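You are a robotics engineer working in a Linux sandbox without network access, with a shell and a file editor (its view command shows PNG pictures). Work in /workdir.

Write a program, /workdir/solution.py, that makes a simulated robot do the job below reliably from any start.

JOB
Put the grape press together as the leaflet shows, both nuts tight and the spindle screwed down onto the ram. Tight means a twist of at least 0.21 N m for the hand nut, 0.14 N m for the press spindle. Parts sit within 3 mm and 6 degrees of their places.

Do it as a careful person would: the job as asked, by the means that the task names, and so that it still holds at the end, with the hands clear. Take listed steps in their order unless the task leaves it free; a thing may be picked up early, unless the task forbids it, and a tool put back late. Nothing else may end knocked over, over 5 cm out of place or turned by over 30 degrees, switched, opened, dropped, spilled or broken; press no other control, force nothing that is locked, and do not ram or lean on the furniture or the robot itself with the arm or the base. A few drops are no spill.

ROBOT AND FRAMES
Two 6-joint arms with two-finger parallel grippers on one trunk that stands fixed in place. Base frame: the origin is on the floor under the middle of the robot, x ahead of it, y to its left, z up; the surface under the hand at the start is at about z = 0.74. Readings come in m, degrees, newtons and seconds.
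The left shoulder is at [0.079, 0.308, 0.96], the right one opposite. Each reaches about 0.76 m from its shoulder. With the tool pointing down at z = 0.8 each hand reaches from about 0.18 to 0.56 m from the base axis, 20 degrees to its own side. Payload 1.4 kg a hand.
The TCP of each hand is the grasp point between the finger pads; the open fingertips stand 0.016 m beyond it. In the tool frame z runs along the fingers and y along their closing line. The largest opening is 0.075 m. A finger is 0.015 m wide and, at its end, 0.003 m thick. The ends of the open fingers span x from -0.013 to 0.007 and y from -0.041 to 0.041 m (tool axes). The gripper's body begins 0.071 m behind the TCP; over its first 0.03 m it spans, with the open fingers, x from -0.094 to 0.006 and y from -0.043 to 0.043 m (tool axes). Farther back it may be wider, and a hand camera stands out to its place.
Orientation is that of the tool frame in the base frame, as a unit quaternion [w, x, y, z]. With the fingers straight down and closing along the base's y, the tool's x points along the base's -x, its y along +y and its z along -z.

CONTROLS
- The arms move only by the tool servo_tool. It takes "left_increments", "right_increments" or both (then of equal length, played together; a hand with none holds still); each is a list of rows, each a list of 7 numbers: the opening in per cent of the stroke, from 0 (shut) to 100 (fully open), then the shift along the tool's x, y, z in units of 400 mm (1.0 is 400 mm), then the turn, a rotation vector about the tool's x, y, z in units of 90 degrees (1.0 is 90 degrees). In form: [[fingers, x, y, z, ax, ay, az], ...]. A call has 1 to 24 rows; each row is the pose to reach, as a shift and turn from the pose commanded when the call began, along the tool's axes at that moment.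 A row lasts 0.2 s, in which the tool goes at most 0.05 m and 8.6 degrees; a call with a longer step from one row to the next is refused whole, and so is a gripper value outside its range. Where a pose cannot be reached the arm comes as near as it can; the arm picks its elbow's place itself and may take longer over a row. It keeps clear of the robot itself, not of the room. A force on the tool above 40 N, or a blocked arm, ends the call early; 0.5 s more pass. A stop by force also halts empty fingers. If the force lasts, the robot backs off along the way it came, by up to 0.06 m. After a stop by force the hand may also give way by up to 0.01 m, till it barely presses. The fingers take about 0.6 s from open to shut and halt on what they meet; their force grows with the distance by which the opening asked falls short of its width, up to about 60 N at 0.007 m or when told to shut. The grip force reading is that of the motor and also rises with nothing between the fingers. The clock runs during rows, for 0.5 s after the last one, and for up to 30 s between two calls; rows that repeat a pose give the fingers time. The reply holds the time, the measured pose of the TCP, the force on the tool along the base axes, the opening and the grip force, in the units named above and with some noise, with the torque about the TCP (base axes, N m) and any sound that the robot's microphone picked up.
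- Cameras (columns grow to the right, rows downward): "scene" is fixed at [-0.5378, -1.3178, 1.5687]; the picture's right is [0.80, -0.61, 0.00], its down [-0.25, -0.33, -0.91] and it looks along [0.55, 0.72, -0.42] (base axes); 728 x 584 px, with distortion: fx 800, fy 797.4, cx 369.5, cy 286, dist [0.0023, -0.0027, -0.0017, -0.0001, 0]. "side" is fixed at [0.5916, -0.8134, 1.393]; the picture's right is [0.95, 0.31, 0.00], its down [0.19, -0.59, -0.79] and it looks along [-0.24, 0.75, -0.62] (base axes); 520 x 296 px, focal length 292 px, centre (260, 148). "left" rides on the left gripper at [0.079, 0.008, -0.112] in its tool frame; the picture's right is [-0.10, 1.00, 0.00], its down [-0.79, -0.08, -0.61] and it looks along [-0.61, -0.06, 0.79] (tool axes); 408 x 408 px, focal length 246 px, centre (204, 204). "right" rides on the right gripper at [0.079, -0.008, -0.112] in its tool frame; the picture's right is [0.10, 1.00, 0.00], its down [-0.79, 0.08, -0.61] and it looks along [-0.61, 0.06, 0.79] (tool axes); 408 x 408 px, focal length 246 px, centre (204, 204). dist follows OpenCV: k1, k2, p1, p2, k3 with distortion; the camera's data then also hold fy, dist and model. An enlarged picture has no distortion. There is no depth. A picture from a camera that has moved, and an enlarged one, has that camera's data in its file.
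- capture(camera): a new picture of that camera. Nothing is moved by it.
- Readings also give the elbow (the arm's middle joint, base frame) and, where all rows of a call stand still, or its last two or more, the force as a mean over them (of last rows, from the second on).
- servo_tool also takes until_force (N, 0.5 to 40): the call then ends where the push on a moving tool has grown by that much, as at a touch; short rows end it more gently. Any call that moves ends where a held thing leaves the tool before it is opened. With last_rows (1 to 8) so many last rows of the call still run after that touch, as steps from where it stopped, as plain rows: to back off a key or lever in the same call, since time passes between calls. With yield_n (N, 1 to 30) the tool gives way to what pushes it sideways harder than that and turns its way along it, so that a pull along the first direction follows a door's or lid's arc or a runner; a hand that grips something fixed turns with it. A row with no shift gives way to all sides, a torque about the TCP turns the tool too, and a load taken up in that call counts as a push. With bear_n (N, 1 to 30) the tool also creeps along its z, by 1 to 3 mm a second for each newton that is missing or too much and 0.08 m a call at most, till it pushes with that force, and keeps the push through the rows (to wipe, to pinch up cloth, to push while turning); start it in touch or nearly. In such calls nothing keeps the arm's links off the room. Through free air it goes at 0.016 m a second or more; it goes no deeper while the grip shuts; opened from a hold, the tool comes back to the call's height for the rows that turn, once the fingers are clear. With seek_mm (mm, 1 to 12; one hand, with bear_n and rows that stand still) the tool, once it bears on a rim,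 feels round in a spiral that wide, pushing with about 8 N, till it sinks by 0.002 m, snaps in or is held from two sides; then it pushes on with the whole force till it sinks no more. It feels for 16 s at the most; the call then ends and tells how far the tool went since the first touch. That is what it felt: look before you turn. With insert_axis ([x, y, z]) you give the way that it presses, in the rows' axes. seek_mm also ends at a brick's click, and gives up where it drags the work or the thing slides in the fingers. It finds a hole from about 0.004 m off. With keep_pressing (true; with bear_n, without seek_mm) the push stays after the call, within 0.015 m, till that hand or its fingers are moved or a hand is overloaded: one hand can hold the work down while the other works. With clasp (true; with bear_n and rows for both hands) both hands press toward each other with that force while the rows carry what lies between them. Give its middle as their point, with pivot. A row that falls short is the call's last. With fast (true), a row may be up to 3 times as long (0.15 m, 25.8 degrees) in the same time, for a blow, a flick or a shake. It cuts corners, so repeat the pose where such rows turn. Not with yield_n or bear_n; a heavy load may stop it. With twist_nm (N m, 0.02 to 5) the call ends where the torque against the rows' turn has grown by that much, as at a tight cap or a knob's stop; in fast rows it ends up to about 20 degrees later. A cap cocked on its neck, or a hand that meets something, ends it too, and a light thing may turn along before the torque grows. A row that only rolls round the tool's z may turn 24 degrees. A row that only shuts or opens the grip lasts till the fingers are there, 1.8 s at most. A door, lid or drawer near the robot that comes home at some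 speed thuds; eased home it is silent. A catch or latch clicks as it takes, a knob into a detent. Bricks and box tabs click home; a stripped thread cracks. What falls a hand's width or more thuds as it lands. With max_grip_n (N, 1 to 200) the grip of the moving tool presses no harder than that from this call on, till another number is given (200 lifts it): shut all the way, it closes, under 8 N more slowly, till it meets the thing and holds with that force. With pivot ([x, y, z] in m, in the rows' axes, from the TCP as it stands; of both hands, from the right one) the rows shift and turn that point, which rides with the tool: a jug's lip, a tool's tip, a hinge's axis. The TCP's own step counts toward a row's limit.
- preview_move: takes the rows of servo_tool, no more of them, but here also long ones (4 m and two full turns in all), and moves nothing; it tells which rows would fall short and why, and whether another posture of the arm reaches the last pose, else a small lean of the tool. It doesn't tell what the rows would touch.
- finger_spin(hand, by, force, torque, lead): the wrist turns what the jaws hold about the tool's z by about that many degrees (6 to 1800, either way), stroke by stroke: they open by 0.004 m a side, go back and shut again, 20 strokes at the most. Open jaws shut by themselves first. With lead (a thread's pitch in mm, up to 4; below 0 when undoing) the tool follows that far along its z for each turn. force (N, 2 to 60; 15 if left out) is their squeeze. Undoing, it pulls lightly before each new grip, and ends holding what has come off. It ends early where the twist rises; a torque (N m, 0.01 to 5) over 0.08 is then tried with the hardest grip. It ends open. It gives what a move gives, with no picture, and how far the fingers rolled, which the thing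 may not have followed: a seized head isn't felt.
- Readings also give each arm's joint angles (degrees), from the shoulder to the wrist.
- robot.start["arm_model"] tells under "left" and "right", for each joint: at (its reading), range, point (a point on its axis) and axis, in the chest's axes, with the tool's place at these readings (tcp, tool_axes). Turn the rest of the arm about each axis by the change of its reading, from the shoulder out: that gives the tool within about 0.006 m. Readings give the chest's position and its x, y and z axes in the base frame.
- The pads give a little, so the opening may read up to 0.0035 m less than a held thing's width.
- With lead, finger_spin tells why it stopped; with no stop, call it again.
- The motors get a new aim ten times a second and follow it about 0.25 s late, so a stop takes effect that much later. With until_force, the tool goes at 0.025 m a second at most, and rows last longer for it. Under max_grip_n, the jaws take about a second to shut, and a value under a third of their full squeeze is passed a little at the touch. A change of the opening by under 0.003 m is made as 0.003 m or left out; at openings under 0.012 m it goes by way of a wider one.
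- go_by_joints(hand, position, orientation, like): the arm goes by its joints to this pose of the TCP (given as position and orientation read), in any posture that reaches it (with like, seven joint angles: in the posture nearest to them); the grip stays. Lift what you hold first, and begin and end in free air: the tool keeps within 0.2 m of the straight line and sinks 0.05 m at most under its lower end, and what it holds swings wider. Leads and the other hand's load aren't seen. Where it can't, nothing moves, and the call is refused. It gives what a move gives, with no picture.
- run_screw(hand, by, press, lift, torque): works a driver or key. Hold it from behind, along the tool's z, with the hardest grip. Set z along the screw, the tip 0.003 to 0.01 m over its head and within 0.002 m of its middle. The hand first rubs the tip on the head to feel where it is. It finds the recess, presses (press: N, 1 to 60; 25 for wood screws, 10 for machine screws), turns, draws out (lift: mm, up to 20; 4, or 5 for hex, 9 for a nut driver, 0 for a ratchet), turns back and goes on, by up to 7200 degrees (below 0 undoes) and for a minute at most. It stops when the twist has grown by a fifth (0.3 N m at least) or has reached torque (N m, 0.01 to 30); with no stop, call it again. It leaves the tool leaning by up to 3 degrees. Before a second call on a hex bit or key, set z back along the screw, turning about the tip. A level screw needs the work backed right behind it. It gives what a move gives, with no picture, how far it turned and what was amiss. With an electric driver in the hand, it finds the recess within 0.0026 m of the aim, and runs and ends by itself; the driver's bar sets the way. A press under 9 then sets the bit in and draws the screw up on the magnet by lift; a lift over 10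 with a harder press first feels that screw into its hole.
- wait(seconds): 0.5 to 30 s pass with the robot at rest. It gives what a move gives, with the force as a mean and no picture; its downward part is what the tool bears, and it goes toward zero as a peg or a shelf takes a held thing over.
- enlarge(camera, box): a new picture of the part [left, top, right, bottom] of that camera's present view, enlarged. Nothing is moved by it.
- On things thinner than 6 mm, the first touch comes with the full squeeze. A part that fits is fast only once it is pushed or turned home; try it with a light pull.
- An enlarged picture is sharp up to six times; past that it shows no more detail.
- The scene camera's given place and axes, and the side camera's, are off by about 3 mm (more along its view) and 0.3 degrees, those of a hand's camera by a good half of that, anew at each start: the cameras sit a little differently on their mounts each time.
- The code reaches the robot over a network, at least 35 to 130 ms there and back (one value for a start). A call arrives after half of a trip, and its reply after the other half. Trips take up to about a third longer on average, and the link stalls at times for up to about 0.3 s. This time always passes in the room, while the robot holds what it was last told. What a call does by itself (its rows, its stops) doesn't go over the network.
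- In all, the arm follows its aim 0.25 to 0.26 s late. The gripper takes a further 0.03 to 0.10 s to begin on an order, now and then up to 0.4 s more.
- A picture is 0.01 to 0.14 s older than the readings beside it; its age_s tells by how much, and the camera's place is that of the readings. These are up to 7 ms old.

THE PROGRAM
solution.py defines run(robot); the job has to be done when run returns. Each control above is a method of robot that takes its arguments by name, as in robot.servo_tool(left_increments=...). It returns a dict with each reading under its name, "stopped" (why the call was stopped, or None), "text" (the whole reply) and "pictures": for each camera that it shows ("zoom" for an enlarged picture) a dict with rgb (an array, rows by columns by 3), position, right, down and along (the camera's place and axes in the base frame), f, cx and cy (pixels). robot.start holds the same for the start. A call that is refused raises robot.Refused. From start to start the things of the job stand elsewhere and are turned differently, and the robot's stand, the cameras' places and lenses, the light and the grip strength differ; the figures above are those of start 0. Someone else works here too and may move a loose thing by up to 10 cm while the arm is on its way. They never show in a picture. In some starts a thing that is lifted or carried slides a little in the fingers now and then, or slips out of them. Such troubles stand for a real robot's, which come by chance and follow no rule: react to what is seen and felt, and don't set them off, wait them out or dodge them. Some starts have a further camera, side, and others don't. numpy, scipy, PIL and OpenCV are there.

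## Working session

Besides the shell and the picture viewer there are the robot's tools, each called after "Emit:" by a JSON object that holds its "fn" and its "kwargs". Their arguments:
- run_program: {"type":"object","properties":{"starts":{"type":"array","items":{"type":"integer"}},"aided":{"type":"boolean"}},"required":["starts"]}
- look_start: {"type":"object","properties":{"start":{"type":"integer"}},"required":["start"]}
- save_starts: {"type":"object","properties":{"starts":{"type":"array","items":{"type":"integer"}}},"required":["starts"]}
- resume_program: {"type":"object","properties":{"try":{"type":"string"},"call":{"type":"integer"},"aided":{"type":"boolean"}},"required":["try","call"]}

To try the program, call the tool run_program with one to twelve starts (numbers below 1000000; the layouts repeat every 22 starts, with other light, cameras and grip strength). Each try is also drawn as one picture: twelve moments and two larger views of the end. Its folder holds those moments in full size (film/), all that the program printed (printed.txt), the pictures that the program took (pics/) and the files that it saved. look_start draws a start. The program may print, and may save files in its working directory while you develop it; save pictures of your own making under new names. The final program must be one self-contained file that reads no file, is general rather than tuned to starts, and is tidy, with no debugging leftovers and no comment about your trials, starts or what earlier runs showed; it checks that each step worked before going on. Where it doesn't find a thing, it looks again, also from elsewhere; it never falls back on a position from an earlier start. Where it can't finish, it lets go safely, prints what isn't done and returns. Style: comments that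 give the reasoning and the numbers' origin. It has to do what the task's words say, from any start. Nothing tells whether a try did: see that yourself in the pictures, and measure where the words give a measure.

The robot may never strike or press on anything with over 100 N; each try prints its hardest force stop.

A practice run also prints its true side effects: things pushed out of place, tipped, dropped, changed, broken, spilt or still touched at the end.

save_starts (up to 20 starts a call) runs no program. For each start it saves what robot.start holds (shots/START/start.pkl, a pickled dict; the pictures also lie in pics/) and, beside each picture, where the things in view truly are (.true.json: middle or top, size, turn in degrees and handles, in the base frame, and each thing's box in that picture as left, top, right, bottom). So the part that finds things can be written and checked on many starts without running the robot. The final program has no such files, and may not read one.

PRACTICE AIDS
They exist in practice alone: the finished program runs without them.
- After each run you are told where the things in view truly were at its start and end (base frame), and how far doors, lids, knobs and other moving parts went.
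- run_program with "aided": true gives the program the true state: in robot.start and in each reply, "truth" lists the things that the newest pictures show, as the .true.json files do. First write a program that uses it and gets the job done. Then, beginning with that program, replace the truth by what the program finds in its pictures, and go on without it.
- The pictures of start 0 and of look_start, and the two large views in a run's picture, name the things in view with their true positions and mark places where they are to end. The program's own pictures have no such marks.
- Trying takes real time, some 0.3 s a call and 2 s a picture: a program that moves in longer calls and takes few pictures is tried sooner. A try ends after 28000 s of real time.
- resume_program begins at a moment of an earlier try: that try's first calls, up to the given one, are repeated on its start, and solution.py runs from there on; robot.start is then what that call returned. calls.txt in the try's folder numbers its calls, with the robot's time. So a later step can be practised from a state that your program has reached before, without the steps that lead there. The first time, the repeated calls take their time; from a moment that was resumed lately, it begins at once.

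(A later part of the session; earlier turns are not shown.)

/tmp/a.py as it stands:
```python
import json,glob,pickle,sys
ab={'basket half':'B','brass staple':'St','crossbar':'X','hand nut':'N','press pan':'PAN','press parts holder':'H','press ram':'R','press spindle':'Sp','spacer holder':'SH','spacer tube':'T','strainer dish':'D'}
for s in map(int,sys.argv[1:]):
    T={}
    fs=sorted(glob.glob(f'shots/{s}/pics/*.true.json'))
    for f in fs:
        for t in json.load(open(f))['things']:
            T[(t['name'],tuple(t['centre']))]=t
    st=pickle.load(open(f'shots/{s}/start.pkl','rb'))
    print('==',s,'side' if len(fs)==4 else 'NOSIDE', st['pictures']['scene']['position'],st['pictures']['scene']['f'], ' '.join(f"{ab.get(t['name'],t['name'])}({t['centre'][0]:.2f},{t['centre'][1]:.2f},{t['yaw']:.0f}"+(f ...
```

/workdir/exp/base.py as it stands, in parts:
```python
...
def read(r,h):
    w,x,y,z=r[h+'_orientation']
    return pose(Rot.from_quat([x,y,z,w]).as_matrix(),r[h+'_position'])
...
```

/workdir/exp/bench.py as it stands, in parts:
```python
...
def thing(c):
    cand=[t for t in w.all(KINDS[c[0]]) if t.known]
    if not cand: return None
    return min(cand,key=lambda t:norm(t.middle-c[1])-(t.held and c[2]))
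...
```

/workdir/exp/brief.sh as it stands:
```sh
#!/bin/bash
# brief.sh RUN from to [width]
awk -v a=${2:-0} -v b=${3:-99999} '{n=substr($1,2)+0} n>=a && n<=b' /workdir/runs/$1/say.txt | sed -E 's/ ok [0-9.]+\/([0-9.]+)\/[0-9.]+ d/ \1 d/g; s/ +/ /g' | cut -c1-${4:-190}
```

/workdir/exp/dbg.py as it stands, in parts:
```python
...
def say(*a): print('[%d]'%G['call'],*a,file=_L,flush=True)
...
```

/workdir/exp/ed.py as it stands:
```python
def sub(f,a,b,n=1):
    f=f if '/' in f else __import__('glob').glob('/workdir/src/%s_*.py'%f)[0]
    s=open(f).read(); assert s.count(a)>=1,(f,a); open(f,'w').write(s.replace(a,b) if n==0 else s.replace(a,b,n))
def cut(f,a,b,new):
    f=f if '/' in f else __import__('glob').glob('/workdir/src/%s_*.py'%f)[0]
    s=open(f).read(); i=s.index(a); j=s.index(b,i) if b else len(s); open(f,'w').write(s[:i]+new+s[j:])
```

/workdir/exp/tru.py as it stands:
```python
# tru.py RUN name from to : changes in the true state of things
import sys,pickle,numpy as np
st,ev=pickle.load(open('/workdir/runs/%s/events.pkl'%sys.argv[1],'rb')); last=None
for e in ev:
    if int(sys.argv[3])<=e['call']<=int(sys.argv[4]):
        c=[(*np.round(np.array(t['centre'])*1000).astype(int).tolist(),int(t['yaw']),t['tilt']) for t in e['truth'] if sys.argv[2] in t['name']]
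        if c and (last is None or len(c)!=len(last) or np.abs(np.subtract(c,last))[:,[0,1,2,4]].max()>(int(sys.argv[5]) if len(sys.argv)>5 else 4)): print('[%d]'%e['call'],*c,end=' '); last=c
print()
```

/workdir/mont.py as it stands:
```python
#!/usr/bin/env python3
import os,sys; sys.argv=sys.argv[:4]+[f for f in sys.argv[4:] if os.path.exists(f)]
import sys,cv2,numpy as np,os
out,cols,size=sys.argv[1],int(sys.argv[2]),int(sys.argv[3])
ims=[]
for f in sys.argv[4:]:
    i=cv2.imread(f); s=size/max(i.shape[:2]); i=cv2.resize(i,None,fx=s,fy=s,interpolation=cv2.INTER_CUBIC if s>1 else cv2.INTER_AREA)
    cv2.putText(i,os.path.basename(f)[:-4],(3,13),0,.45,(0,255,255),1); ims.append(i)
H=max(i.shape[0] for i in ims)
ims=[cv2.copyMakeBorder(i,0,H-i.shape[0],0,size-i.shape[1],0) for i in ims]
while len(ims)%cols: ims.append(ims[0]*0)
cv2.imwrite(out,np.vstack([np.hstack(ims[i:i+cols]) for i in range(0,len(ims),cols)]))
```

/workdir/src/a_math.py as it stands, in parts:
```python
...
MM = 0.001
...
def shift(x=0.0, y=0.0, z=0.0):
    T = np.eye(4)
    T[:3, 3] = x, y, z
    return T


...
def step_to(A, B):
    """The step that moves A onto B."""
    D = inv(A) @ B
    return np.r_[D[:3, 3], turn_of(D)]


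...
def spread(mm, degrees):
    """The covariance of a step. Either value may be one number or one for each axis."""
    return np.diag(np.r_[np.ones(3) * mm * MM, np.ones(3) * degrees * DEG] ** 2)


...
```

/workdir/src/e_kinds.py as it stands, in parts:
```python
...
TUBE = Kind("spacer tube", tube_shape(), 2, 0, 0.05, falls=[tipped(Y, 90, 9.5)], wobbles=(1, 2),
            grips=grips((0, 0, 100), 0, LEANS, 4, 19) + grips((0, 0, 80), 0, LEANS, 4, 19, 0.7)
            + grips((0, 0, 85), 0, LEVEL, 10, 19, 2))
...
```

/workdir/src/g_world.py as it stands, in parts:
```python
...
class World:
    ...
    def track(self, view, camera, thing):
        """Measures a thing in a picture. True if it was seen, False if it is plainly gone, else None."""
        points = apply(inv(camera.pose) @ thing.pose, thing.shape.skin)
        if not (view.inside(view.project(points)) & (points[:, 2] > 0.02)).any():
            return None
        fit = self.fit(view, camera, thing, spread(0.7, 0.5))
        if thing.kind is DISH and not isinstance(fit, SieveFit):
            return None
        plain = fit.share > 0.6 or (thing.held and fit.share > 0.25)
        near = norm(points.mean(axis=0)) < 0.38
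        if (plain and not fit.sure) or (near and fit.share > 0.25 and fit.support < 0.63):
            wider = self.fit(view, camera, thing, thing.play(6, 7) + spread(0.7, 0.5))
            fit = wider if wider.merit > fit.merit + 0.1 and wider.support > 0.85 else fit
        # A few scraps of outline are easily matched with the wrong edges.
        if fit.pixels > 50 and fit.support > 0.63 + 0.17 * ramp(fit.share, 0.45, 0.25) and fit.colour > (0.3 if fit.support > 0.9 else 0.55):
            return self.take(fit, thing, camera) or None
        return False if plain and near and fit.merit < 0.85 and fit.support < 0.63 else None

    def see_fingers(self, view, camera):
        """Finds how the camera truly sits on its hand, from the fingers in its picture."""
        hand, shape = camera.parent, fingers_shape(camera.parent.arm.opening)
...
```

```bash
cd /workdir && python3 exp/tru.py 037_start37 "spacer tube" 545 600 | tail -3;  python3 mont.py mine/m.png 4 400 runs/037_start37/ov0{555,556,565,566,569,570,606,607}.jpg; cat src/d_vision.py | sed -n 120,319p
```

```text
[545] (362, 398, 809, -140, 0) (395, 224, 796, -102, 0) [564] (362, 398, 809, -140, 0) (394, 226, 808, -97, 0) [568] (362, 398, 809, -140, 0) (196, 283, 976, -62, 1) [571] (362, 398, 809, -140, 0) (196, 286, 967, -62, 1) [597] (362, 398, 809, -140, 0) (197, 284, 954, -63, 0) 
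        floor = 0.006 + 1.5 * self.grain
        return offsets[best[1]] + np.clip(peak, -0.5, 0.5) + dark_side, ramp(here[best], floor, floor + 0.05) * (merit[best] > 0)


def trace(view, pose, outline):
    """Pixels, normals and lengths in pixels of edge samples."""
    pixels = view.project(apply(pose, outline.points))
    along = view.project(apply(pose, outline.points + outline.pieces)) - pixels
    return pixels, unit(along)[:, ::-1] * [1, -1], lengths(along)


def slopes(view, pose, points, normals):
    """How many pixels each point goes along its normal, for a step along the shape's axes."""
    seen_at = apply(pose, points)
    depthward = -(normals * seen_at[:, :2]).sum(axis=1) / seen_at[:, 2]
    slope = (np.c_[normals, depthward] * view.focal / seen_at[:, 2:]) @ pose[:3, :3]
    return np.c_[slope, np.cross(points, slope)]


def variants(view, shape, pose, doubt):
    """Poses to start a fit from. It finds plain shifts by itself, but other changes of the outline only
    within some 3 pixels, so these are tried along the two ways in which the doubt warps it the most."""
    outline = shape.outline(inv(pose)[:3, 3], most=150)
    pixels, normals, _ = trace(view, pose, outline)
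    shown = view.inside(pixels) & (apply(pose, outline.points)[:, 2] > 0.02)
    poses = [pose]
    if shown.sum() > 10:
        points, normals, root = outline.points[shown], normals[shown], np.linalg.cholesky(doubt)
        J = slopes(view, pose, points, normals) @ root
        shifts = np.linalg.lstsq(normals, J, rcond=0.05)[0]
        _, sizes, ways = np.linalg.svd((J - normals @ shifts) / math.sqrt(len(J)), full_matrices=False)
        depth = apply(pose, points)[:, 2].mean()
        for size, way, most in zip(sizes, ways, (5, 2)):
            count = min(round(2 * size / 2.5), most)
            for sigmas in np.setdiff1d(np.linspace(-2, 2, 2 * count + 1), 0) if count else ():
                poses.append(shift(*-sigmas * shifts @ way * depth / view.focal, 0) @ moved(pose, sigmas * root @ way))
    return poses


def scan(view, shape, pose, reach, hidden=None):
    """How well edges and colours agree with the picture, for each shift of the shape across it."""
    eye = inv(pose)[:3, 3]
    outline = shape.outline(eye, most=220)
    few = np.arange(min(len(shape.skin), 110))
    few = few[~shape.hides(shape.skin[few], eye)]
    if hidden:
        outline, few = outline.only(~hidden(outline.lifted)), few[~hidden(shape.skin[few])]
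    pixels, normals, spans = trace(view, pose, outline)
    slants = np.round(np.arctan2(normals[:, 1], normals[:, 0]) / math.pi * SLANTS).astype(int) % SLANTS
    edges = view.windows(slants, pixels, spans / (spans.sum() + 1e-9), reach)
    spots, weights = view.project(apply(pose, shape.spots[few])), shape.telling(eye)[few]
    return edges, view.windows(SLANTS + shape.stuff[few], spots, weights / (weights.sum() + 1e-9), reach)


def shifted(view, shape, pose, scores):
    """The pose shifted across the picture to where the scores peak."""
    peak = np.array(np.unravel_index(scores.argmax(), scores.shape))[::-1] - len(scores) // 2
    return shift(*(peak * apply(pose, shape.middle)[2] / view.focal), 0) @ pose


def match(view, shape, pose, reach):
    """The best score of a scan, and the pose that has it."""
    edges, colour = scan(view, shape, pose, reach)
    scores = edges + 0.4 * colour
    return scores.max(), shifted(view, shape, pose, scores)


def climb(view, shape, pose):
    """Turns a pose and moves it in depth for as long as that makes it match better. Returns as `match` does."""
    score, pose = match(view, shape, pose, 3)
    for size in (1, 1, 0.5, 0.5):
        for axis in (*np.eye(3), *-np.eye(3)):
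            middle = apply(pose, shape.middle)
            trials = [turn(axis * size * 9 * DEG, middle) @ pose] + [shift(*middle * axis[2] * size * 0.07) @ pose] * bool(axis[2])
            score, pose = max([(score, pose)] + [match(view, shape, trial, 3) for trial in trials], key=lambda entry: entry[0])
    return score, pose


class Fit:
    """A shape's pose fitted to a picture, from a guess whose covariance is `doubt`, or from a better `start`.

    `cover` tells which points are hidden by other things.

    pose      in the camera's frame
    weight    what the picture alone says of it: the inverse covariance of a step along the shape's axes
    share     how much of the outline is in view, and pixels: how long that is
    support   how much of that lies on edges of the picture, and ends: the same for the direction in which it is least
    colour    how much of the surface in view has the right colour
    """

    def __init__(self, view, shape, guess, doubt, cover, start=None, reach=None):
        depth = max(apply(guess, shape.middle)[2], 0.03)
        view = view.reduced(view.focal / depth / shape.finest)
        self.view, self.shape, self.pose = view, shape, guess if start is None else start
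        self.guess, self.prior, self.cover = guess, np.linalg.inv(doubt), cover
        self.share = self.pixels = self.support = self.ends = self.colour = 0.0
        self.scale = view.focal / depth
        about_middle = adjoint(shift(*-shape.middle))
        across = guess[:2, :3] @ (about_middle @ doubt @ about_middle.T)[:3, :3] @ guess[:2, :3].T
        if self.draw_in(self.scale * (reach or math.sqrt(np.linalg.eigvalsh(across)[-1]))):
            spots, eye = view.project(apply(self.pose, shape.spots)), inv(self.pose)[:3, 3]
            seen = view.inside(spots) & ~shape.hides(shape.skin, eye) & ~self.hidden(shape.skin)
            weights, (x, y) = shape.telling(eye)[seen], np.round(spots[seen]).astype(int).T
            colours = [view.stuffs[stuff][j - 1:j + 2, i - 1:i + 2].max() for stuff, i, j in zip(shape.stuff[seen], x, y)]
            self.colour = (weights @ np.array(colours) + 0.7) / (weights.sum() + 1)

    def hidden(self, points):
        return self.cover(apply(self.pose, points))

    @property
    def merit(self):
        return self.support + 0.5 * self.colour

    @property
    def sure(self):
        return self.support > 0.8 and self.colour > 0.7

    def draw_in(self, sigma):
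        """Scans a reduced picture some `sigma` pixels round the pose, then refines it up to full size."""
        coarse = self.view.reduced(max(sigma / 6, min(sigma / 2, self.shape.radius * self.scale / 40)))
        sigma *= coarse.focal / self.view.focal
        reach = int(np.clip(3 * sigma, 2, WIDEST_SCAN))
        edges, colour = scan(coarse, self.shape, self.pose, reach, self.hidden)
        away = np.hypot(*np.mgrid[-reach:reach + 1, -reach:reach + 1]) / (sigma + 1)
        self.pose = shifted(coarse, self.shape, self.pose, edges + 0.3 * colour - 0.008 * away ** 2)
        levels = [self.view]
        while levels[0] is not coarse:
            levels.insert(0, levels[0].halved)
        return (all(self.refine(level, (5, 4, 3, 3) if level is coarse else (3, 2.5, 2)) for level in levels)
                and self.refine(self.view, (2, 2)))

    def samples(self, view, shape):
        """The part of the outline that the picture can show."""
        outline = shape.outline(inv(self.pose)[:3, 3])
        pixels, _, drawn = trace(view, self.pose, outline)
        seen = view.inside(pixels) & (apply(self.pose, outline.points)[:, 2] > 0.02)
        seen[seen] = ~self.hidden(outline.lifted[seen])
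        spans = lengths(outline.pieces)
        self.share, self.pixels = spans[seen].sum() / (spans.sum() + 1e-9), drawn[seen].sum()
        return outline.only(seen)

    def step(self, view, outline, normals, off, weights):
        """A Gauss-Newton step that moves the samples by `off` pixels along their normals."""
        J = np.c_[slopes(view, self.pose, outline.points, normals), off]
        # An edge may be drawn wrong as a whole, however many pixels show it. That much is left unexplained.
        members = (outline.edges == np.unique(outline.edges)[:, None]) * weights
        sums, firm = members @ J, (EDGE_ERROR * self.scale * view.focal / self.view.focal) ** -2
        M = J.T @ (J * weights[:, None]) - sums.T @ (sums / (members.sum(axis=1)[:, None] + firm))
        self.weight, self.pull = M[:6, :6], M[:6, 6]
        step = np.linalg.solve(self.weight + self.prior, self.pull + self.prior @ step_to(self.pose, self.guess))
        self.pose, self.pull = moved(self.pose, step), self.pull - self.weight @ step

    def refine(self, view, reaches):
        """Draws the outline onto the nearest edges."""
        outline = self.samples(view, self.shape)
        if len(outline.points) < 8:
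            return False
        for reach in reaches:
            pixels, normals, drawn = trace(view, self.pose, outline)
            off, clear = view.edges_near(pixels, normals, reach)
            # Eight pixels of clear edge count as one measurement good to a pixel.
            counts = np.minimum(drawn / 8, 1)
            self.step(view, outline, normals, off, counts * clear / (1 + (off / (0.4 * reach)) ** 2))
        slack = 0.1 * MM * self.scale
        on_edge = ramp(clear, 0, 0.4) * ramp(np.abs(off), 1.8 + slack, 0.9 + slack)
        counts = counts * np.where(on_edge > 0.5, np.sqrt(outline.bound), outline.bound)
        self.support = counts @ on_edge / counts.sum() if view is self.view else 0.0
        facing = normals.T * counts
        self.ends = np.linalg.eigvals(np.linalg.solve(facing @ normals + 0.01 * np.eye(2), facing * on_edge @ normals)).real.min()
        return True


class SieveFit(Fit):
    """The dish's rim is faint and doubled, but its holes are crisp. They lie on circles, whatever its turn."""

    def draw_in(self, sigma):
        view = self.view
        points = self.samples(view, SIEVE).points
        holes = view.dots(SIEVE_HOLE * MM * self.scale)
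        if len(points) < 60 or not len(holes):
            return len(points) >= 60
        pitch = 1.2 * MM * self.scale
        steps = np.arange(-(count := min(math.ceil(3 * sigma / pitch), 20)), count + 1) * pitch
        shifts = np.stack(np.meshgrid(steps, steps), axis=-1)
        tree = KDTree(view.project(apply(self.pose, points)))
        away = tree.query(holes - shifts[:, :, None], distance_upper_bound=2 * pitch)[0]
        scores = np.exp(-(away / pitch) ** 2).sum(axis=-1) - 0.3 * (lengths(shifts) / (sigma + pitch)) ** 2
        self.pose = shift(*shifts.reshape(-1, 2)[scores.argmax()] / self.scale, 0) @ self.pose
        outline = self.samples(view, SIEVE)
        if len(outline.points) < 60:
            return False
        for reach in np.array([2, 1.5, 1, 0.7, 0.7]) * MM * self.scale:
            pixels, normals, _ = trace(view, self.pose, outline)
            away, k = KDTree(pixels).query(holes)
            off, near = ((holes - pixels[k]) * normals[k]).sum(axis=1), away < 2 * reach
            self.step(view, outline.only(k), normals[k], off, 4 * near / (1 + (off / (0.5 * reach)) ** 2))
        # Each circle has six holes more than the last, so they are 2 pi / 6 circle steps apart.
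        expected = lengths(outline.pieces).sum() / (SIEVE_STEP * MM * math.tau / 6)
        self.support = min(1.0, (near & (np.abs(off) < reach)).sum() / (0.85 * expected))
        return True
```

View /workdir/mine/m.png

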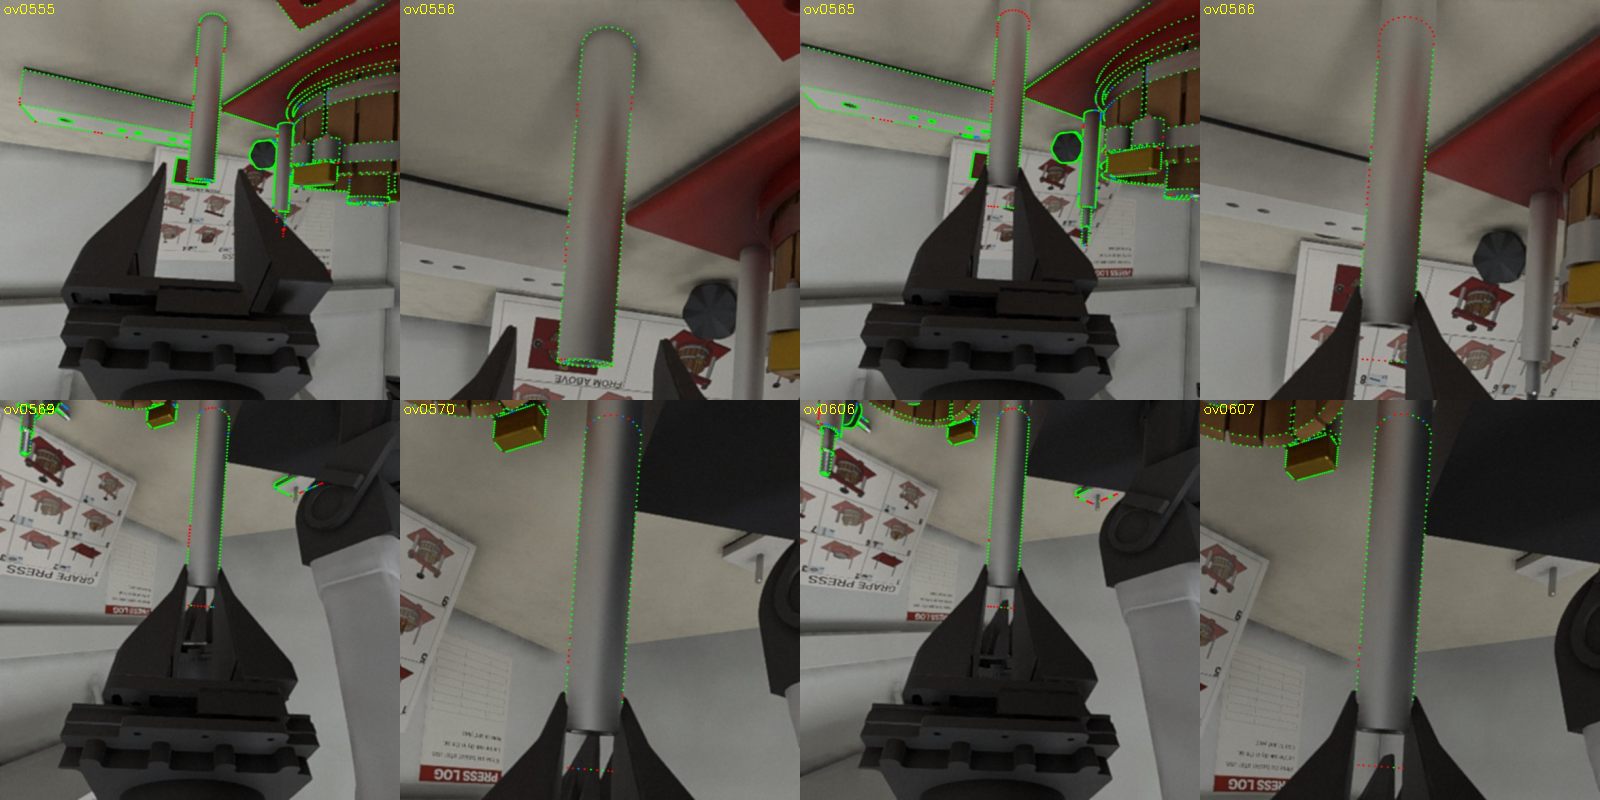

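```bash
cd /workdir && export OMP_NUM_THREADS=1 OPENBLAS_NUM_THREADS=1 && cat exp/bench.py; ls runs/037_start37/job0[45]*.pkl; grep -n "def track" -A22 exp/dbg.py | head -60
```

```text
# bench.py RUN [from to] : open-loop replay of the vision events of a run with the present sources
import sys,os,glob,pickle,json,time
run_name=[a for a in sys.argv[1:] if 'start' in a][0]; nums=[int(a) for a in sys.argv[1:] if a.isdigit()]; LO,HI=(nums+[0,99999][len(nums):])
D='/workdir/runs/'+run_name; O='/tmp/b_'+run_name; os.makedirs(O,exist_ok=True); os.chdir(O)
for f in glob.glob('ov*.jpg'): os.remove(f)
exec(''.join(open(f).read() for f in sorted(glob.glob('/workdir/src/*.py')))+open('/workdir/exp/dbg.py').read())
for a in sys.argv[1:]:
    if a.endswith('.py') and 'bench' not in a: exec(open('/workdir/'+a).read())
F=[f for f in sorted(glob.glob(D+'/pics/*.png'),key=lambda f:int(f.split('/')[-1].split('_')[0])) if '/000_' not in f]; st,events=pickle.load(open(D+'/events.pkl','rb'))
class Rb:
    start=st
    def get(s,p): G['call']=p[3]; return dict(p[1],rgb=cv2.imread(F[p[0]])[...,::-1])
    def capture(s,camera):
        c=[p for p in s.pics if p[2] is None]; p=c[min(s.n,len(c)-1)]; s.n+=1; s.whole=s.get(p); return {'pictures':{camera:s.whole}}
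    def enlarge(s,camera,box):
        c=[p for p in s.pics if p[2] is not None]; d=lambda p:np.abs(np.subtract(p[2],box)).max()
        if c and d(min(c,key=d))<(0.3 if s.name=='search' else 9)*(box[2]-box[0]): return {'pictures':{'zoom':s.get(min(c,key=d))}}
        p=s.whole; k=408/(box[2]-box[0]); im=cv2.resize(p['rgb'][box[1]:box[3],box[0]:box[2]],(408,408),interpolation=cv2.INTER_CUBIC)
        return {'pictures':{'zoom':dict(p,rgb=im,f=p['f']*k,cx=(p['cx']-box[0])*k,cy=(p['cy']-box[1])*k)}}
R=Rb(); job=None if os.environ.get('SNAP') else Job(R); G['inev']=1; t0=time.time(); first=0
snaps=sorted(f for f in glob.glob('/tmp/snap_%s_*.pkl'%run_name) if int(f[-8:-4])<=LO)
if snaps and LO: job=restore(open(snaps[-1],'rb').read(),R); first=int(snaps[-1][-8:-4]); G['job']=job
if os.environ.get('SNAP'): job=restore(open(D+'/job%04d.pkl'%int(os.environ['SNAP']),'rb').read(),R); G['job']=job; first=int(os.environ.get('FIRST',os.environ['SNAP']))
for t in job.world.things: t.shape=t.kind.shape; t.__dict__.setdefault('setbacks',[]); t.__dict__.setdefault('taken',None)
job.world.trunk=trunk_shape(),job.world.trunk[1]
w=job.world
def thing(c):
    cand=[t for t in w.all(KINDS[c[0]]) if t.known]
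    if not cand: return None
    return min(cand,key=lambda t:norm(t.middle-c[1])-(t.held and c[2]))
def place(c):
    if c is None: return None
    if c[0]=='table': return Socket(None,KINDS[c[1]],c[2])
    if c[0]=='rack': return w.racks[c[1]]
    g=job.steps[c[1]][c[2]]; return g.start if c[0]=='start' else g
last=None
for e in events:
    if e['call']<first or e['call']>HI: continue
    if e['name']=='study' and not e['thing'][2] and last!='study' and last!='release' and not LO: snapshot(job,'/tmp/snap_%s_%04d.pkl'%(run_name,e['call']))
    last=e['name']
    if e['name']=='look' and not LO: snapshot(job,'/tmp/snap_%s_%04d.pkl'%(run_name,e['call']))
    if e['name']=='search' and all(t.known for t in w.things): continue
    for h,(q,read,o) in zip(w.hands,e['arms']): h.arm.q,h.arm.read,h.arm.opening=q,read,o
    R.pics,R.n,R.name=e['pics'],0,e['name']; G['call']=e['call']; G['truth']=e['truth']; hand=w.hands[e.get('side')=='right']
    t=thing(e['thing']) if 'thing' in e else 1
    if t is None: say('no thing',e['name'],KINDS[e['thing'][0]].name); continue
    try:
        if e['name']=='look': w.look(hand)
        elif e['name']=='search': w.search(hand); say('search: missing',[t.kind.name for t in w.things if not t.known])
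        elif e['name']=='study': job.workers[hand].study(t,place(e['place']))
        elif e['name']=='glance': job.workers[hand].glance(t,place(e['place']))
        elif e['name']=='bed': w.bed(t,place(e['place']))
        elif e['name']=='grasp': say('PICK',t.kind.name); w.grasp(hand,t,Grip(e['grip'],0))
        elif e['name']=='release': say('RELEASE',t.kind.name); w.release(t,place(e['place']))
    except Trouble: pass
flush_pic(); print('%.0f s'%(time.time()-t0))
runs/037_start37/job0448.pkl
runs/037_start37/job0467.pkl
runs/037_start37/job0513.pkl
55:def track(s,view,camera,thing):
56-    G['fit']=None; G['fits']=[]; b=inv(camera.pose)@thing.pose; r=_track(s,view,camera,thing); f=G['fit']
57-    if f is not None and f.pixels>0:
58-        status(f,G['im']); G['drawn']=1
59-        if thing in G.get('watch',()) or r is False:
60-            G.setdefault('notes',[]).append('%s%s %s %.2f/%.2f/%.2f d%.1f'%('z:' if G['zoom'] else '',thing.kind.name.split()[-1][:4],{True:'ok',False:'GONE',None:'no'}[r],f.share,f.support,f.colour,norm(apply(inv(camera.pose)@thing.pose,thing.shape.middle)-apply(b,thing.shape.middle))/MM))
61-    return r
62-World.track=track
63-_study=Worker.glance
64-def study(s,thing,place=None,*a,**k):
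65-    G['watch']=[thing]+([place.owner] if place and place.owner else []); G['notes']=[]
66-    try: return _study(s,thing,place,*a,**k)
67-    finally:
68-        o=''; t=tr(thing)
69-        if place:
70-            o='miss'+v6(place.miss(thing)); tp=place.owner and tr(place.owner)
71-            if t and tp:
72-                R=turn(-Z*tp['yaw']*DEG)[:3,:3]; e=place.owner.pose[:3,:3].T@(centre(thing.kind,thing.pose)-centre(place.owner.kind,place.owner.pose))-R@np.subtract(t['centre'],tp['centre']); o+=' err%s t%s'%(e/MM,t['tilt'])
73-        elif t: o='tilt%s'%t['tilt']
74-        say('  study',', '.join(G['notes']),o); G['watch']=[]; flush_pic()
75-Worker.glance=study
76-def lean(T): return math.acos(-T[2,2])/DEG
77-wrapm(Worker,'grasp',lambda s,t,g:say('PICK',s.arm.side,t.kind.name,'at',t.middle/MM,'cost %.1f'%g.cost,'t=%.0f'%G['t']))
```

```bash
cd /workdir && export OMP_NUM_THREADS=1 OPENBLAS_NUM_THREADS=1 && cat > /tmp/e2.py <<'E'
exec(open('/workdir/exp/ed.py').read())
sub('g','''            fit = wider if wider.merit > fit.merit + 0.1 and wider.support > 0.85 else fit
''','''            fit = wider if wider.merit > fit.merit + 0.1 and wider.support > 0.85 else fit
        if thing.held and thing.kind is TUBE and fit.pixels > 50 and fit.ends < 0.5:
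            # When a tube slides along itself, its sides go on fitting, and only its ends tell.
            slid = max((self.fit(view, camera, thing, spread((1, 1, 12), 0.5), fit.pose @ shift(0, 0, along * MM))
                        for along in range(-24, 13, 3)), key=lambda other: other.ends + other.support)
            DBG(fit, slid)
            fit = slid if slid.ends > 0.6 and slid.support > fit.support else fit
''')
E
python3 /tmp/e2.py; cat > exp/x_slid.py <<'E'
def DBG(a,b): say('   SLID ends %.2f sup %.2f share %.2f -> ends %.2f sup %.2f along %.1f'%(a.ends,a.support,a.share,b.ends,b.support,step_to(a.pose,b.pose)[2]/MM))
E
(SNAP=513 python3 exp/bench.py 037_start37 513 700 exp/x_slid.py; grep -E "SLID|study|PICK" /tmp/b_037_start37/say.txt | sed -E 's/ +/ /g' | cut -c1-200 | head -50)
```

```text
13 s
[517] study tube ok 1.00/0.96/0.93 d2.5, z:tube ok 1.00/0.85/0.93 d1.2 tilt0
[520] study tube ok 1.00/0.94/0.93 d0.7, z:tube ok 1.00/0.93/0.93 d0.6 tilt0
[523] PICK spacer tube
[527] study tube ok 0.74/0.99/0.93 d0.5, z:tube ok 0.74/0.98/0.93 d0.6 tilt0
[532] study tube ok 0.72/0.97/0.93 d0.3, z:tube ok 0.72/0.99/0.93 d0.3 miss(2.8 -3.7 31.4|-1.1 -0.0 0.0)
[535] study tube ok 0.72/0.99/0.93 d0.1, z:tube ok 0.72/0.99/0.93 d0.2 miss(1.5 1.0 23.5|0.3 0.0 0.0)
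[538] study tube ok 0.72/0.98/0.93 d0.0, z:tube ok 0.72/0.97/0.93 d0.1 miss(-0.8 0.4 5.3|0.4 -0.1 0.0)
[545] study tube ok 1.00/0.94/0.93 d0.6, z:tube ok 1.00/0.97/0.93 d0.5 miss(-0.4 0.7 -0.2|-0.0 0.5 0.0)
[553] study tube ok 1.00/0.92/0.97 d0.3, z:tube ok 1.00/0.92/0.95 d0.4 tilt0
[556] study tube ok 1.00/0.90/0.96 d0.1, z:tube ok 1.00/0.93/0.94 d0.1 tilt0
[563] PICK spacer tube
[565] SLID ends 0.29 sup 0.81 share 0.79 -> ends 0.89 sup 0.91 along -12.1
[566] study tube ok 0.70/0.86/0.96 d12.6, z:tube ok 0.79/0.89/0.94 d0.3 tilt0
[570] study pan ok 0.05/0.91/0.75 d3.4, tube ok 0.79/0.93/0.96 d0.2, z:tube ok 0.79/0.97/0.96 d0.0 miss(-1.3 2.1 167.2|-0.5 -0.5 0.0) err[-0.1 1.2 -0.3] t1
[573] study pan ok 0.04/0.87/0.75 d0.4, tube ok 0.79/0.96/0.96 d0.1, z:tube ok 0.79/0.97/0.96 d0.0 miss(0.3 1.8 160.0|-0.2 -0.9 0.0) err[0.5 2.9 1.5] t1
[579] study pan ok 0.05/0.91/0.75 d0.4, tube ok 0.79/0.95/0.96 d0.1, z:tube ok 0.79/0.97/0.96 d0.0 miss(1.5 -1.0 159.1|-0.5 -0.8 0.0) err[0.7 2.1 0.6] t1
[587] study pan ok 0.05/0.91/0.75 d0.1, tube ok 0.79/0.96/0.96 d0.1, z:tube ok 0.79/0.97/0.96 d0.0 miss(4.5 -0.9 158.7|-0.4 -1.2 0.0) err[0.5 1.4 0.2] t1
[594] study pan ok 0.04/0.94/0.75 d0.4, tube ok 0.79/0.96/0.96 d0.0, z:tube ok 0.79/0.98/0.96 d0.0 miss(-0.1 0.3 159.0|-0.3 -0.6 0.0) err[0.4 1.6 0.5] t0
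[599] study pan no 0.04/0.78/0.75 d0.0, tube ok 0.79/0.96/0.96 d0.0, z:tube ok 0.79/0.98/0.96 d0.0 miss(-1.6 1.2 146.3|0.0 -0.1 0.0) err[0. 2. 0.8] t0
[607] study pan ok 0.04/0.96/0.75 d0.7, tube ok 0.79/0.98/0.96 d0.0, z:tube ok 0.79/0.98/0.96 d0.0 miss(0.4 0.3 148.9|-0.2 -0.5 0.0) err[0. 1.2 0.4] t0
[621] study pan ok 0.05/0.92/0.75 d1.2, tube ok 0.79/0.96/0.96 d0.0, z:tube ok 0.79/0.97/0.96 d0.0 miss(0.5 -1.8 156.8|0.0 -0.4 0.0) err[0.9 1.2 0.3] t0
[628] study pan ok 0.04/0.94/0.75 d0.7, tube ok 0.79/0.98/0.96 d0.0, z:tube ok 0.79/0.97/0.96 d0.0 miss(0.2 0.7 148.8|-0.0 -0.0 0.0) err[0.7 1.6 0.3] t0
[640] study pan ok 0.04/0.94/0.75 d0.3, tube ok 0.79/0.95/0.96 d0.0, z:tube ok 0.79/0.96/0.96 d0.0 miss(-0.3 -1.0 157.5|-0.1 -0.1 0.0) err[-0.2 1.5 -0. ] t1
[645] study pan ok 0.04/0.95/0.75 d0.2, tube ok 0.79/0.95/0.96 d0.0, z:tube ok 0.79/0.97/0.96 d0.0 miss(0.3 -1.0 146.7|-0.1 0.0 0.0) err[0.8 1.1 0.2] t0
[653] study pan ok 0.04/0.95/0.75 d0.5, tube ok 0.79/0.97/0.96 d0.0, z:tube ok 0.79/0.98/0.96 d0.0 miss(0.7 -1.2 152.5|-0.2 -0.2 0.0) err[0.6 1.1 0. ] t0
[661] study pan ok 0.04/0.96/0.75 d0.3, tube ok 0.79/0.97/0.96 d0.0, z:tube ok 0.79/0.98/0.96 d0.0 miss(0.3 -1.1 148.0|-0.2 0.1 0.0) err[0.8 1.1 0.5] t1
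[674] study pan ok 0.04/0.90/0.75 d0.8, tube ok 0.78/0.94/0.96 d0.0, z:tube ok 0.79/0.97/0.96 d0.0 miss(5.4 -3.6 161.5|-0.3 -0.9 0.0) err[0.6 0.9 0. ] t1
[682] study pan ok 0.05/0.91/0.75 d1.3, tube ok 0.78/0.96/0.96 d0.0, z:tube ok 0.79/0.97/0.96 d0.0 miss(-0.6 1.0 155.6|-0.2 0.0 0.0) err[0.9 1.3 0.1] t1
[687] study pan ok 0.04/0.92/0.75 d1.4, tube ok 0.78/0.96/0.96 d0.0, z:tube ok 0.79/0.96/0.96 d0.0 miss(-1.7 1.3 145.6|-0.1 0.1 0.0) err[0.2 1.7 1.1] t1
[695] study pan ok 0.04/0.95/0.75 d0.5, tube ok 0.78/0.97/0.96 d0.0, z:tube ok 0.79/0.98/0.96 d0.0 miss(-2.4 -0.7 146.2|-0.1 0.2 0.0) err[0.6 0.7 0.7] t1
```

```bash
cd /workdir && export OMP_NUM_THREADS=1 OPENBLAS_NUM_THREADS=1 && exp/brief.sh 037_start37 1056 1226 200 | sed -E 's/z:tube[^m]*miss/miss/; s/study pan/st pan/' | cut -c1-150 | head -75
```

```text
[1056] PICK right spacer tube at [399.5 147.3 797.8] cost 0.6 t=1406
[1058] travel 2 (-5.0 -3.8 -13.8|-1.4 1.0 0.1)
[1060] study tube 0.91 d0.9, z:tube 0.94 d1.2 tilt0
[1065] settle (6.0 5.9 15.7|2.0 -1.9 -0.1) 4 (0.3 0.8 2.2|0.2 -0.1 -0.1)
[1067] study tube 0.92 d0.4, z:tube 0.94 d0.4 tilt0
[1067] settle (-0.1 1.6 2.4|-0.1 0.1 -0.0) 0 (-0.1 1.6 2.4|-0.1 0.1 -0.0)
[1071] settle (-0.5 3.9 3.9|0.7 -0.4 0.3) 3 (0.0 -0.5 -1.8|-0.1 0.1 -0.2)
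[1075] study tube 0.97 d0.8, z:tube 0.97 d0.1 tilt1
[1075] held (-3.1 -0.0 -0.6|0.4 -0.5 -0.8) open 17.1 tilt 60
[1075] PUT right spacer tube pan [199.3 278.9 752.9] t=1427
[1077] travel 2 (1.0 -1.8 -6.5|-0.8 0.3 -0.1)
[1079] st pan 0.93 d1.9, tube 0.94 d0.1, miss(-5.0 2.2 170.8|0.2 0.8 0.0) err[0. 2.6 3.3] t2
[1080] settle (-2.0 0.1 -0.1|-0.1 -0.1 0.4) 0 (-2.0 0.1 -0.1|-0.1 -0.1 0.4)
[1082] st pan 0.92 d0.1, tube 0.93 d0.1, miss(0.4 -2.4 169.3|-0.1 0.0 0.0) err[-2.4 4.3 2.8] t1
[1085] creep [0. 0. 8.] 3 lag 1.9 (0.4 1.7 1.9|0.6 -0.2 0.0)
[1087] st pan 0.94 d0.4, tube 0.93 d0.1, miss(3.3 -1.0 162.8|-0.5 -0.5 0.0) err[-0.6 1.6 3.3] t1
[1093] settle (0.0 -2.4 -1.8|-0.6 0.4 -0.1) 6 (-0.2 0.9 0.7|0.3 0.0 0.2)
[1095] st pan 0.87 d0.6, tube 0.95 d0.0, miss(-0.9 0.2 160.3|-0.2 0.5 0.0) err[-0.7 2. 3.8] t1
[1100] settle (0.6 0.1 0.7|0.4 0.2 0.1) 5 (0.6 0.1 1.2|0.2 0.1 -0.1)
[1102] creep [ 0. 0. 10.8] 2 lag 9.6 (-1.0 0.1 9.6|0.4 -0.3 0.2)
[1102] lower False (-0.6 0.9 159.8|0.4 -0.3 0.2)
[1104] settle (-0.1 1.2 1.4|0.0 -0.1 0.2) 0 (-0.1 1.2 1.4|0.0 -0.1 0.2)
[1106] st pan 0.92 d0.8, tube 0.94 d0.1, miss(-1.1 -0.9 167.5|-0.0 0.2 0.0) err[-1.5 3.1 3. ] t1
[1109] creep [0. 0. 8.] 3 lag 1.8 (1.6 0.1 1.8|0.1 -0.0 -0.1)
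[1111] st pan 0.83 d0.2, tube 0.93 d0.0, miss(1.0 -1.4 162.7|-0.2 -0.0 0.0) err[-1.6 3.3 3.2] t1
[1117] settle (-0.9 -1.0 -1.7|-0.0 0.2 0.0) 6 (0.7 -0.7 -0.3|-0.2 -0.0 -0.1)
[1119] st pan no 0.03/0.65/0.75 d0.0, tube 0.90 d0.0, miss(1.7 -0.2 161.2|-0.2 -0.1 0.0) err[-1.7 2.7 3.7] t1
[1125] settle (0.3 -1.6 -0.2|-0.1 0.2 -0.1) 6 (0.1 0.3 2.5|0.4 -0.1 0.1)
[1127] st pan 0.95 d1.6, tube 0.92 d0.0, miss(-0.4 0.3 157.7|-0.0 0.5 0.0) err[-0.5 2.4 2.2] t1
[1129] settle (0.4 -0.5 3.3|0.5 0.1 -0.0) 2 (-0.5 -0.0 -1.1|-0.1 0.0 0.0)
[1132] creep [ 0. 0. 10.8] 3 lag 8.8 (1.2 3.2 8.8|1.3 -0.4 0.2)
[1132] lower False (1.6 4.0 158.9|1.3 -0.4 0.2)
[1134] settle (0.1 0.2 2.9|0.1 -0.3 -0.0) 0 (0.1 0.2 2.9|0.1 -0.3 -0.0)
[1136] st pan 0.99 d0.5, tube 0.92 d0.0, miss(1.9 1.0 166.1|0.1 0.2 0.0) err[0.3 2. 1.6] t1
[1139] creep [0. 0. 8.] 3 lag -1.5 (1.0 -0.5 -1.5|-0.2 -0.1 -0.0)
[1141] st pan no 0.03/0.79/0.75 d0.0, tube 0.91 d0.0, miss(1.6 -1.0 159.6|-0.2 0.2 0.0) err[-1.7 2.4 2.1] t1
[1142] settle (-0.7 -0.5 1.4|0.2 0.2 -0.0) 1 (0.1 0.1 0.2|-0.1 0.1 0.0)
[1145] creep [ 0. 0. 10.8] 3 lag 8.4 (-1.0 1.3 8.4|0.6 0.1 -0.0)
[1145] lower False (-0.5 2.1 158.6|0.6 0.1 -0.0)
[1147] settle (-0.1 -0.2 2.3|0.4 -0.2 -0.0) 0 (-0.1 -0.2 2.3|0.4 -0.2 -0.0)
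[1149] st pan 0.81 d0.3, tube 0.93 d0.1, miss(-1.6 -0.6 166.8|0.0 0.5 0.0) err[-2.6 2.8 3.3] t2
[1150] creep [0. 0. 8.] 1 lag 11.3 (-0.1 0.3 11.3|0.5 -0.1 0.1)
[1152] settle (0.8 -0.4 -1.6|-0.3 -0.0 -0.1) 0 (0.8 -0.4 -1.6|-0.3 -0.0 -0.1)
[1154] st pan no 0.01/0.99/0.73 d0.0, tube 0.95 d0.1, miss(1.1 1.2 170.3|-0.2 -0.1 0.0) err[-0.8 1.8 1.8] t1
[1157] creep [0. 0. 8.] 3 lag 3.2 (0.8 0.4 3.2|0.4 -0.1 0.0)
[1159] st pan no 0.02/0.80/0.75 d0.0, tube 0.94 d0.0, miss(1.5 -0.5 164.3|-0.4 -0.2 0.0) err[-2.3 2.2 1.8] t1
[1161] settle (-0.9 -1.3 -3.3|-0.2 0.3 0.0) 2 (-0.8 0.5 1.2|-0.2 -0.3 -0.0)
[1163] st pan 0.83 d1.0, tube 0.93 d0.0, miss(0.0 0.4 160.0|0.2 0.1 0.0) err[-2.1 3.7 1.5] t1
[1166] creep [ 0. 0. 10.8] 3 lag -1.0 (-0.3 -0.0 -1.0|-0.2 -0.1 -0.1)
[1171] creep [0. 0. 6.] 1 lag 9.4 (0.6 -0.1 9.4|0.1 0.4 -0.1)
[1171] lower False (0.6 -0.1 8.4|0.1 0.4 -0.1)
[1173] settle (0.9 0.8 1.6|0.4 -0.1 0.1) 0 (0.9 0.8 1.6|0.4 -0.1 0.1)
[1175] st pan 0.94 d0.6, tube 0.93 d0.1, miss(-0.5 -0.2 167.1|-0.1 0.4 0.0) err[-0.5 1.5 2.6] t1
[1178] creep [0. 0. 8.] 3 lag -0.1 (-0.1 -0.7 -0.1|-0.4 -0.1 -0.2)
[1180] st pan 0.83 d1.0, tube 0.92 d0.0, miss(-1.3 -2.4 160.0|-0.2 0.5 0.0) err[-1.9 3.1 1.5] t1
[1181] settle (-0.8 0.4 1.0|0.5 0.3 0.2) 1 (0.2 0.1 -0.4|0.0 -0.0 -0.0)
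[1184] creep [ 0. 0. 10.8] 3 lag 6.6 (-0.2 -0.0 6.6|0.3 0.0 0.0)
[1184] lower False (0.2 0.8 156.8|0.3 0.0 0.0)
[1186] settle (-0.7 1.0 2.4|0.2 -0.1 0.0) 0 (-0.7 1.0 2.4|0.2 -0.1 0.0)
[1188] st pan 0.95 d0.6, tube 0.96 d0.0, miss(2.2 -0.5 166.8|-0.1 0.3 0.0) err[-0.3 1.9 1.3] t1
[1191] creep [0. 0. 8.] 3 lag 0.2 (-1.2 1.4 0.2|0.4 -0.1 0.2)
[1193] st pan no 0.01/0.94/0.70 d0.0, tube 0.96 d0.0, miss(5.3 0.7 159.4|-0.2 -0.2 0.0) err[-0.2 1.1 1.9] t1
[1195] settle (1.1 -1.9 1.6|-0.2 0.2 -0.1) 2 (-0.2 0.3 -0.3|-0.0 -0.0 0.3)
[1197] st pan no 0.03/0.72/0.75 d0.0, tube 0.94 d0.0, miss(3.6 0.2 161.9|-0.2 -0.0 0.0) err[-0.4 1.8 3.4] t1
[1200] creep [ 0. 0. 10.8] 3 lag 6.8 (-0.4 5.0 6.8|1.7 -0.5 0.2)
[1200] lower False (0.1 5.8 157.0|1.7 -0.5 0.2)
[1202] settle (2.2 0.8 -2.2|-0.2 -0.0 -0.0) 0 (2.2 0.8 -2.2|-0.2 -0.0 -0.0)
[1204] st pan no 0.02/0.76/0.75 d0.0, tube 0.94 d0.0, miss(-2.3 1.2 171.0|-0.1 -0.2 0.0) err[-2.7 4.8 2.5] t1
[1207] creep [0. 0. 8.] 3 lag 0.5 (0.1 0.5 0.5|-0.2 0.1 -0.1)
[1209] st pan no 0.03/0.74/0.75 d0.0, tube 0.91 d0.0, miss(-2.4 -0.7 161.4|-0.0 0.3 0.0) err[-3. 4.3 2.9] t1
[1212] creep [ 0. 0. 10.8] 3 lag -2.7 (-1.3 0.7 -2.7|-0.2 0.0 0.0)
[1218] creep [0. 0. 6.] 2 lag 3.9 (0.8 1.7 3.9|0.4 -0.0 -0.2)
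[1218] lower True (0.8 1.7 2.9|0.4 -0.0 -0.2)
[1223] st pan 0.91 d4.9, tube 0.97 d1.2, z:pan 0.91 d0.2, miss(-1.4 -0.5 0.3|0.1 0.4 0.0) err[ 0.7 0.5 -0.2] t0
[1224] SURVEY missing []
```

```bash
cd /workdir && export OMP_NUM_THREADS=1 OPENBLAS_NUM_THREADS=1 && cat > /tmp/tubes.sh <<'E'
for r in "$@"; do
 a=$(grep -m1 "GOAL spacer" runs/$r/say.txt | sed -E 's/^\[([0-9]+)\].*/\1/'); b=$(grep -m1 "GOAL crossbar" runs/$r/say.txt | sed -E 's/^\[([0-9]+)\].*/\1/')
 [ -z "$b" ] && continue
 SNAP=$a python3 exp/bench.py $r $a $b exp/x_slid.py >/dev/null 2>/tmp/err_$r.txt; echo "$r $a $b: $(grep -c 'study' /tmp/b_$r/say.txt) studies, $(grep -c SLID /tmp/b_$r/say.txt) slid"; grep SLID /tmp/b_$r/say.txt | head -4; tail -1 /tmp/err_$r.txt
done
E
(bash /tmp/tubes.sh 037_start12 037_start13 037_start25 036_start27 036_start36 > /tmp/o1.txt &  bash /tmp/tubes.sh 037_start29 037_start31 037_start38 036_start6 036_start7 > /tmp/o2.txt; wait); cat /tmp/o1.txt /tmp/o2.txt
```

```text
037_start12 376 470: 14 studies, 0 slid
037_start13 363 460: 15 studies, 0 slid
037_start25 441 532: 14 studies, 0 slid
036_start27 492 588: 14 studies, 0 slid
036_start36 475 581: 14 studies, 0 slid
037_start29 410 498: 15 studies, 0 slid
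037_start31 524 610: 14 studies, 0 slid
037_start38 457 550: 15 studies, 0 slid
036_start6 551 640: 14 studies, 0 slid
036_start7 505 598: 14 studies, 0 slid
```

```bash
cd /workdir && for r in $(ls runs | grep -E "start(15|37)$"); do [ -f runs/$r/say.txt ] && echo "$r: $(grep -E 'TUG|PUT .*tube pan|GOAL crossbar|held.*open 1[67]' runs/$r/say.txt | sed -E 's/ +/ /g; s/spacer tube pan//; s/t=[0-9]+//; s/held.*tilt/tilt/' | head -14| tr '\n' ' ' | cut -c1-600)"; done; python3 /tmp/a.py 15 37; exp/brief.sh 037_start29 900 930 160
```

```text
028_start15: 
029_start15: 
033_start15: [77] TUG left [265.6 332.8 740.4] -140.846430554959 [ 0.8 0.6 -0. ] [99] TUG left [265.8 332.7 740.3] -140.80632659238307 [0.8 0.6 0. ] [608] tilt 20 [608] PUT left  [351.3 400.1 752.4]  [654] tilt 1 [692] PUT right  [189.2 283. 753. ]  [722] GOAL crossbar 
037_start37: [72] TUG left [267.3 333.3 740.3] -140.83737075985852 [ 1. 0.1 -0. ] [98] TUGGED [282.6 336.4 740.3] -145.65586015992534 [464] tilt 21 [464] PUT left  [365.5 391. 751.9]  [484] PUT left  [365.5 390.9 751.9]  [527] tilt 1 [566] tilt 49 [566] PUT right  [199.8 278.2 752.9]  [730] PUT right  [199.6 278.2 752.9]  [955] PUT right  [199.5 278.2 752.9]  [1075] tilt 60 [1075] PUT right  [199.3 278.9 752.9]  [1224] GOAL crossbar 
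== 15 side [ 0.855  -0.5392  1.1138] 619.5 B(0.17,0.81,0) B(0.26,0.64,-77) St(0.49,0.11,-39) St(0.56,0.11,-87) X(0.36,0.11,-69) N(0.55,0.42,-125) N(0.57,0.05,-38) press leaflet(0.53,0.68,-41) PAN(0.26,0.35,-140) H(0.54,0.30,-45) R(0.45,0.22,138) Sp(0.40,0.53,96,t73,z0.757) T(-0.08,0.57,-21) T(-0.05,0.63,-21) D(0.09,0.50,132)
== 37 side [ 0.8511 -0.4892  1.3038] 609.1 B(0.17,0.81,0) B(0.26,0.64,-77) St(0.49,0.11,-39) St(0.56,0.11,-87) X(0.36,0.11,-69) N(0.55,0.42,-125) N(0.57,0.05,-38) press leaflet(0.53,0.68,-41) PAN(0.26,0.35,-140) R(0.45,0.22,138) Sp(0.40,0.53,96,t73,z0.757) SH(-0.07,0.60,-21) T(-0.08,0.57,-21) T(-0.05,0.63,-21) D(0.09,0.50,132)
[900] twist 45 False [-25. 7. 23.] (0.1 0.0 0.7|-0.1 0.2 1.6)
[901] twist 45 False [27. 3. 25.] (0.3 -0.3 0.7|-0.3 0.2 2.2)
[902] twist 45 False [-10. 3. 31.] (0.1 -0.1 0.8|-0.1 0.3 2.2)
[903] twist 45 False [-2. 2. 32.] (0.3 -0.4 0.9|-0.3 0.3 2.5)
[904] twist 45 False [-33. 15. 36.] (0.1 -0.1 0.8|-0.1 0.4 2.5)
[905] twist 45 False [-26. 9. 40.] (0.5 -0.4 0.8|-0.1 0.4 2.6)
[906] twist 45 False [ 1. 10. 43.] (0.3 -0.3 0.9|-0.0 0.5 3.2)
[911] study pan 0.93 d0.9, nut 0.95 d0.3, z:pan 0.86 d0.1, z:nut 0.87 d0.1 miss(0.9 -0.5 -0.4|-0.4 -0.3 -0.0) err[ 0.8 -0.6 -1.5] t0
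[911] SURVEY missing []
[911] SURVEY missing []
[911] GOAL spindle
[911] SURVEY missing []
[913] travel 2 (-0.9 1.1 0.5|0.9 0.4 -0.1)
[913] PICK right spindle at [ 538.4 -298.4 758. ] cost 0.8 t=1519
[915] travel 2 (2.3 -0.5 -0.5|0.2 -0.3 -0.0)
[917] study spin 0.85 d10.9, z:spin 0.87 d0.2 tilt73
[917] TROUBLE the right arm doesn't reach
[918] SURVEY missing []
[918] GOAL spindle
[918] SURVEY missing []
[918] PICK right spindle at [ 549.4 -298.7 758. ] cost 0.9 t=1528
[919] travel 1 (1.8 -1.1 0.4|0.3 0.0 -0.1)
[920] LOSE spindle [ 549.4 -298.7 758. ]
[921] study spin GONE 0.90/0.61/0.97 d0.0 tilt73
[921] TROUBLE the spindle isn't seen where it should be
[922] SURVEY missing ['spindle']
[922] GOAL spindle
[923] travel 1 (0.2 -1.0 0.2|-0.0 -0.0 -0.3)
[925] fallen spindle 9s (543, -298, 756, 70) (539, -298, 758, 69) (539, -298, 758, 73) true (560, -283, 757, 73)
[926] confirm spindle True 0.91/0.95/0.99 z 0.90/0.96 e0.84 [ 538. -298. 760.] tilt 74 [-22. -15.3 2.5] WRONG
[926] SURVEY missing []
[926] PICK right spindle at [ 537.1 -298.2 760.8] cost 0.9 t=1540
[927] travel 1 (-1.1 -0.9 2.8|0.3 0.1 0.3)
[929] study spin 0.86 d5.2, z:spin 0.86 d0.3 tilt73
[930] settle (0.7 0.7 -2.5|-0.2 0.2 -0.4) 0 (0.7 0.7 -2.5|-0.2 0.2 -0.4)
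```

```bash
cd /workdir && exp/brief.sh 037_start29 929 945 160; python3 exp/tru.py 037_start29 "spindle" 0 945 | tail -3;  python3 mont.py mine/m.png 4 400 runs/037_start29/ov0{916,917,920,921,926,928,929,932}.jpg
```

```text
[929] study spin 0.86 d5.2, z:spin 0.86 d0.3 tilt73
[930] settle (0.7 0.7 -2.5|-0.2 0.2 -0.4) 0 (0.7 0.7 -2.5|-0.2 0.2 -0.4)
[932] study spin 0.90 d0.2, z:spin 0.91 d0.2 tilt73
[932] settle (0.4 0.5 -2.9|-0.3 -0.0 -0.6) 0 (0.4 0.5 -2.9|-0.3 -0.0 -0.6)
[933] settle (0.5 -1.0 -1.6|-0.1 -0.2 -0.3) 0 (0.5 -1.0 -1.6|-0.1 -0.2 -0.3)
[938] study spin 0.97 d3.1, z:spin 0.94 d0.3 tilt74
[938] held (0.7 0.1 -2.2|0.1 0.5 0.5) open 48.7 tilt 25
[938] PUT right spindle None [ 360. -279.2 745. ] t=1578
[942] travel 4 (0.0 -1.2 -0.9|-0.1 0.0 -0.1)
[944] study spin 0.96 d0.1, z:spin 0.95 d0.1 miss(-23.3 -7.4 4.5|0.1 0.3 0.0)
[945] settle (0.5 1.1 0.5|0.3 -0.4 0.3) 0 (0.5 1.1 0.5|0.3 -0.4 0.3)
[4] (560, -283, 757, -130, 73) [936] (560, -282, 812, -129, 74) [942] (380, -232, 781, -1, 72) 
```

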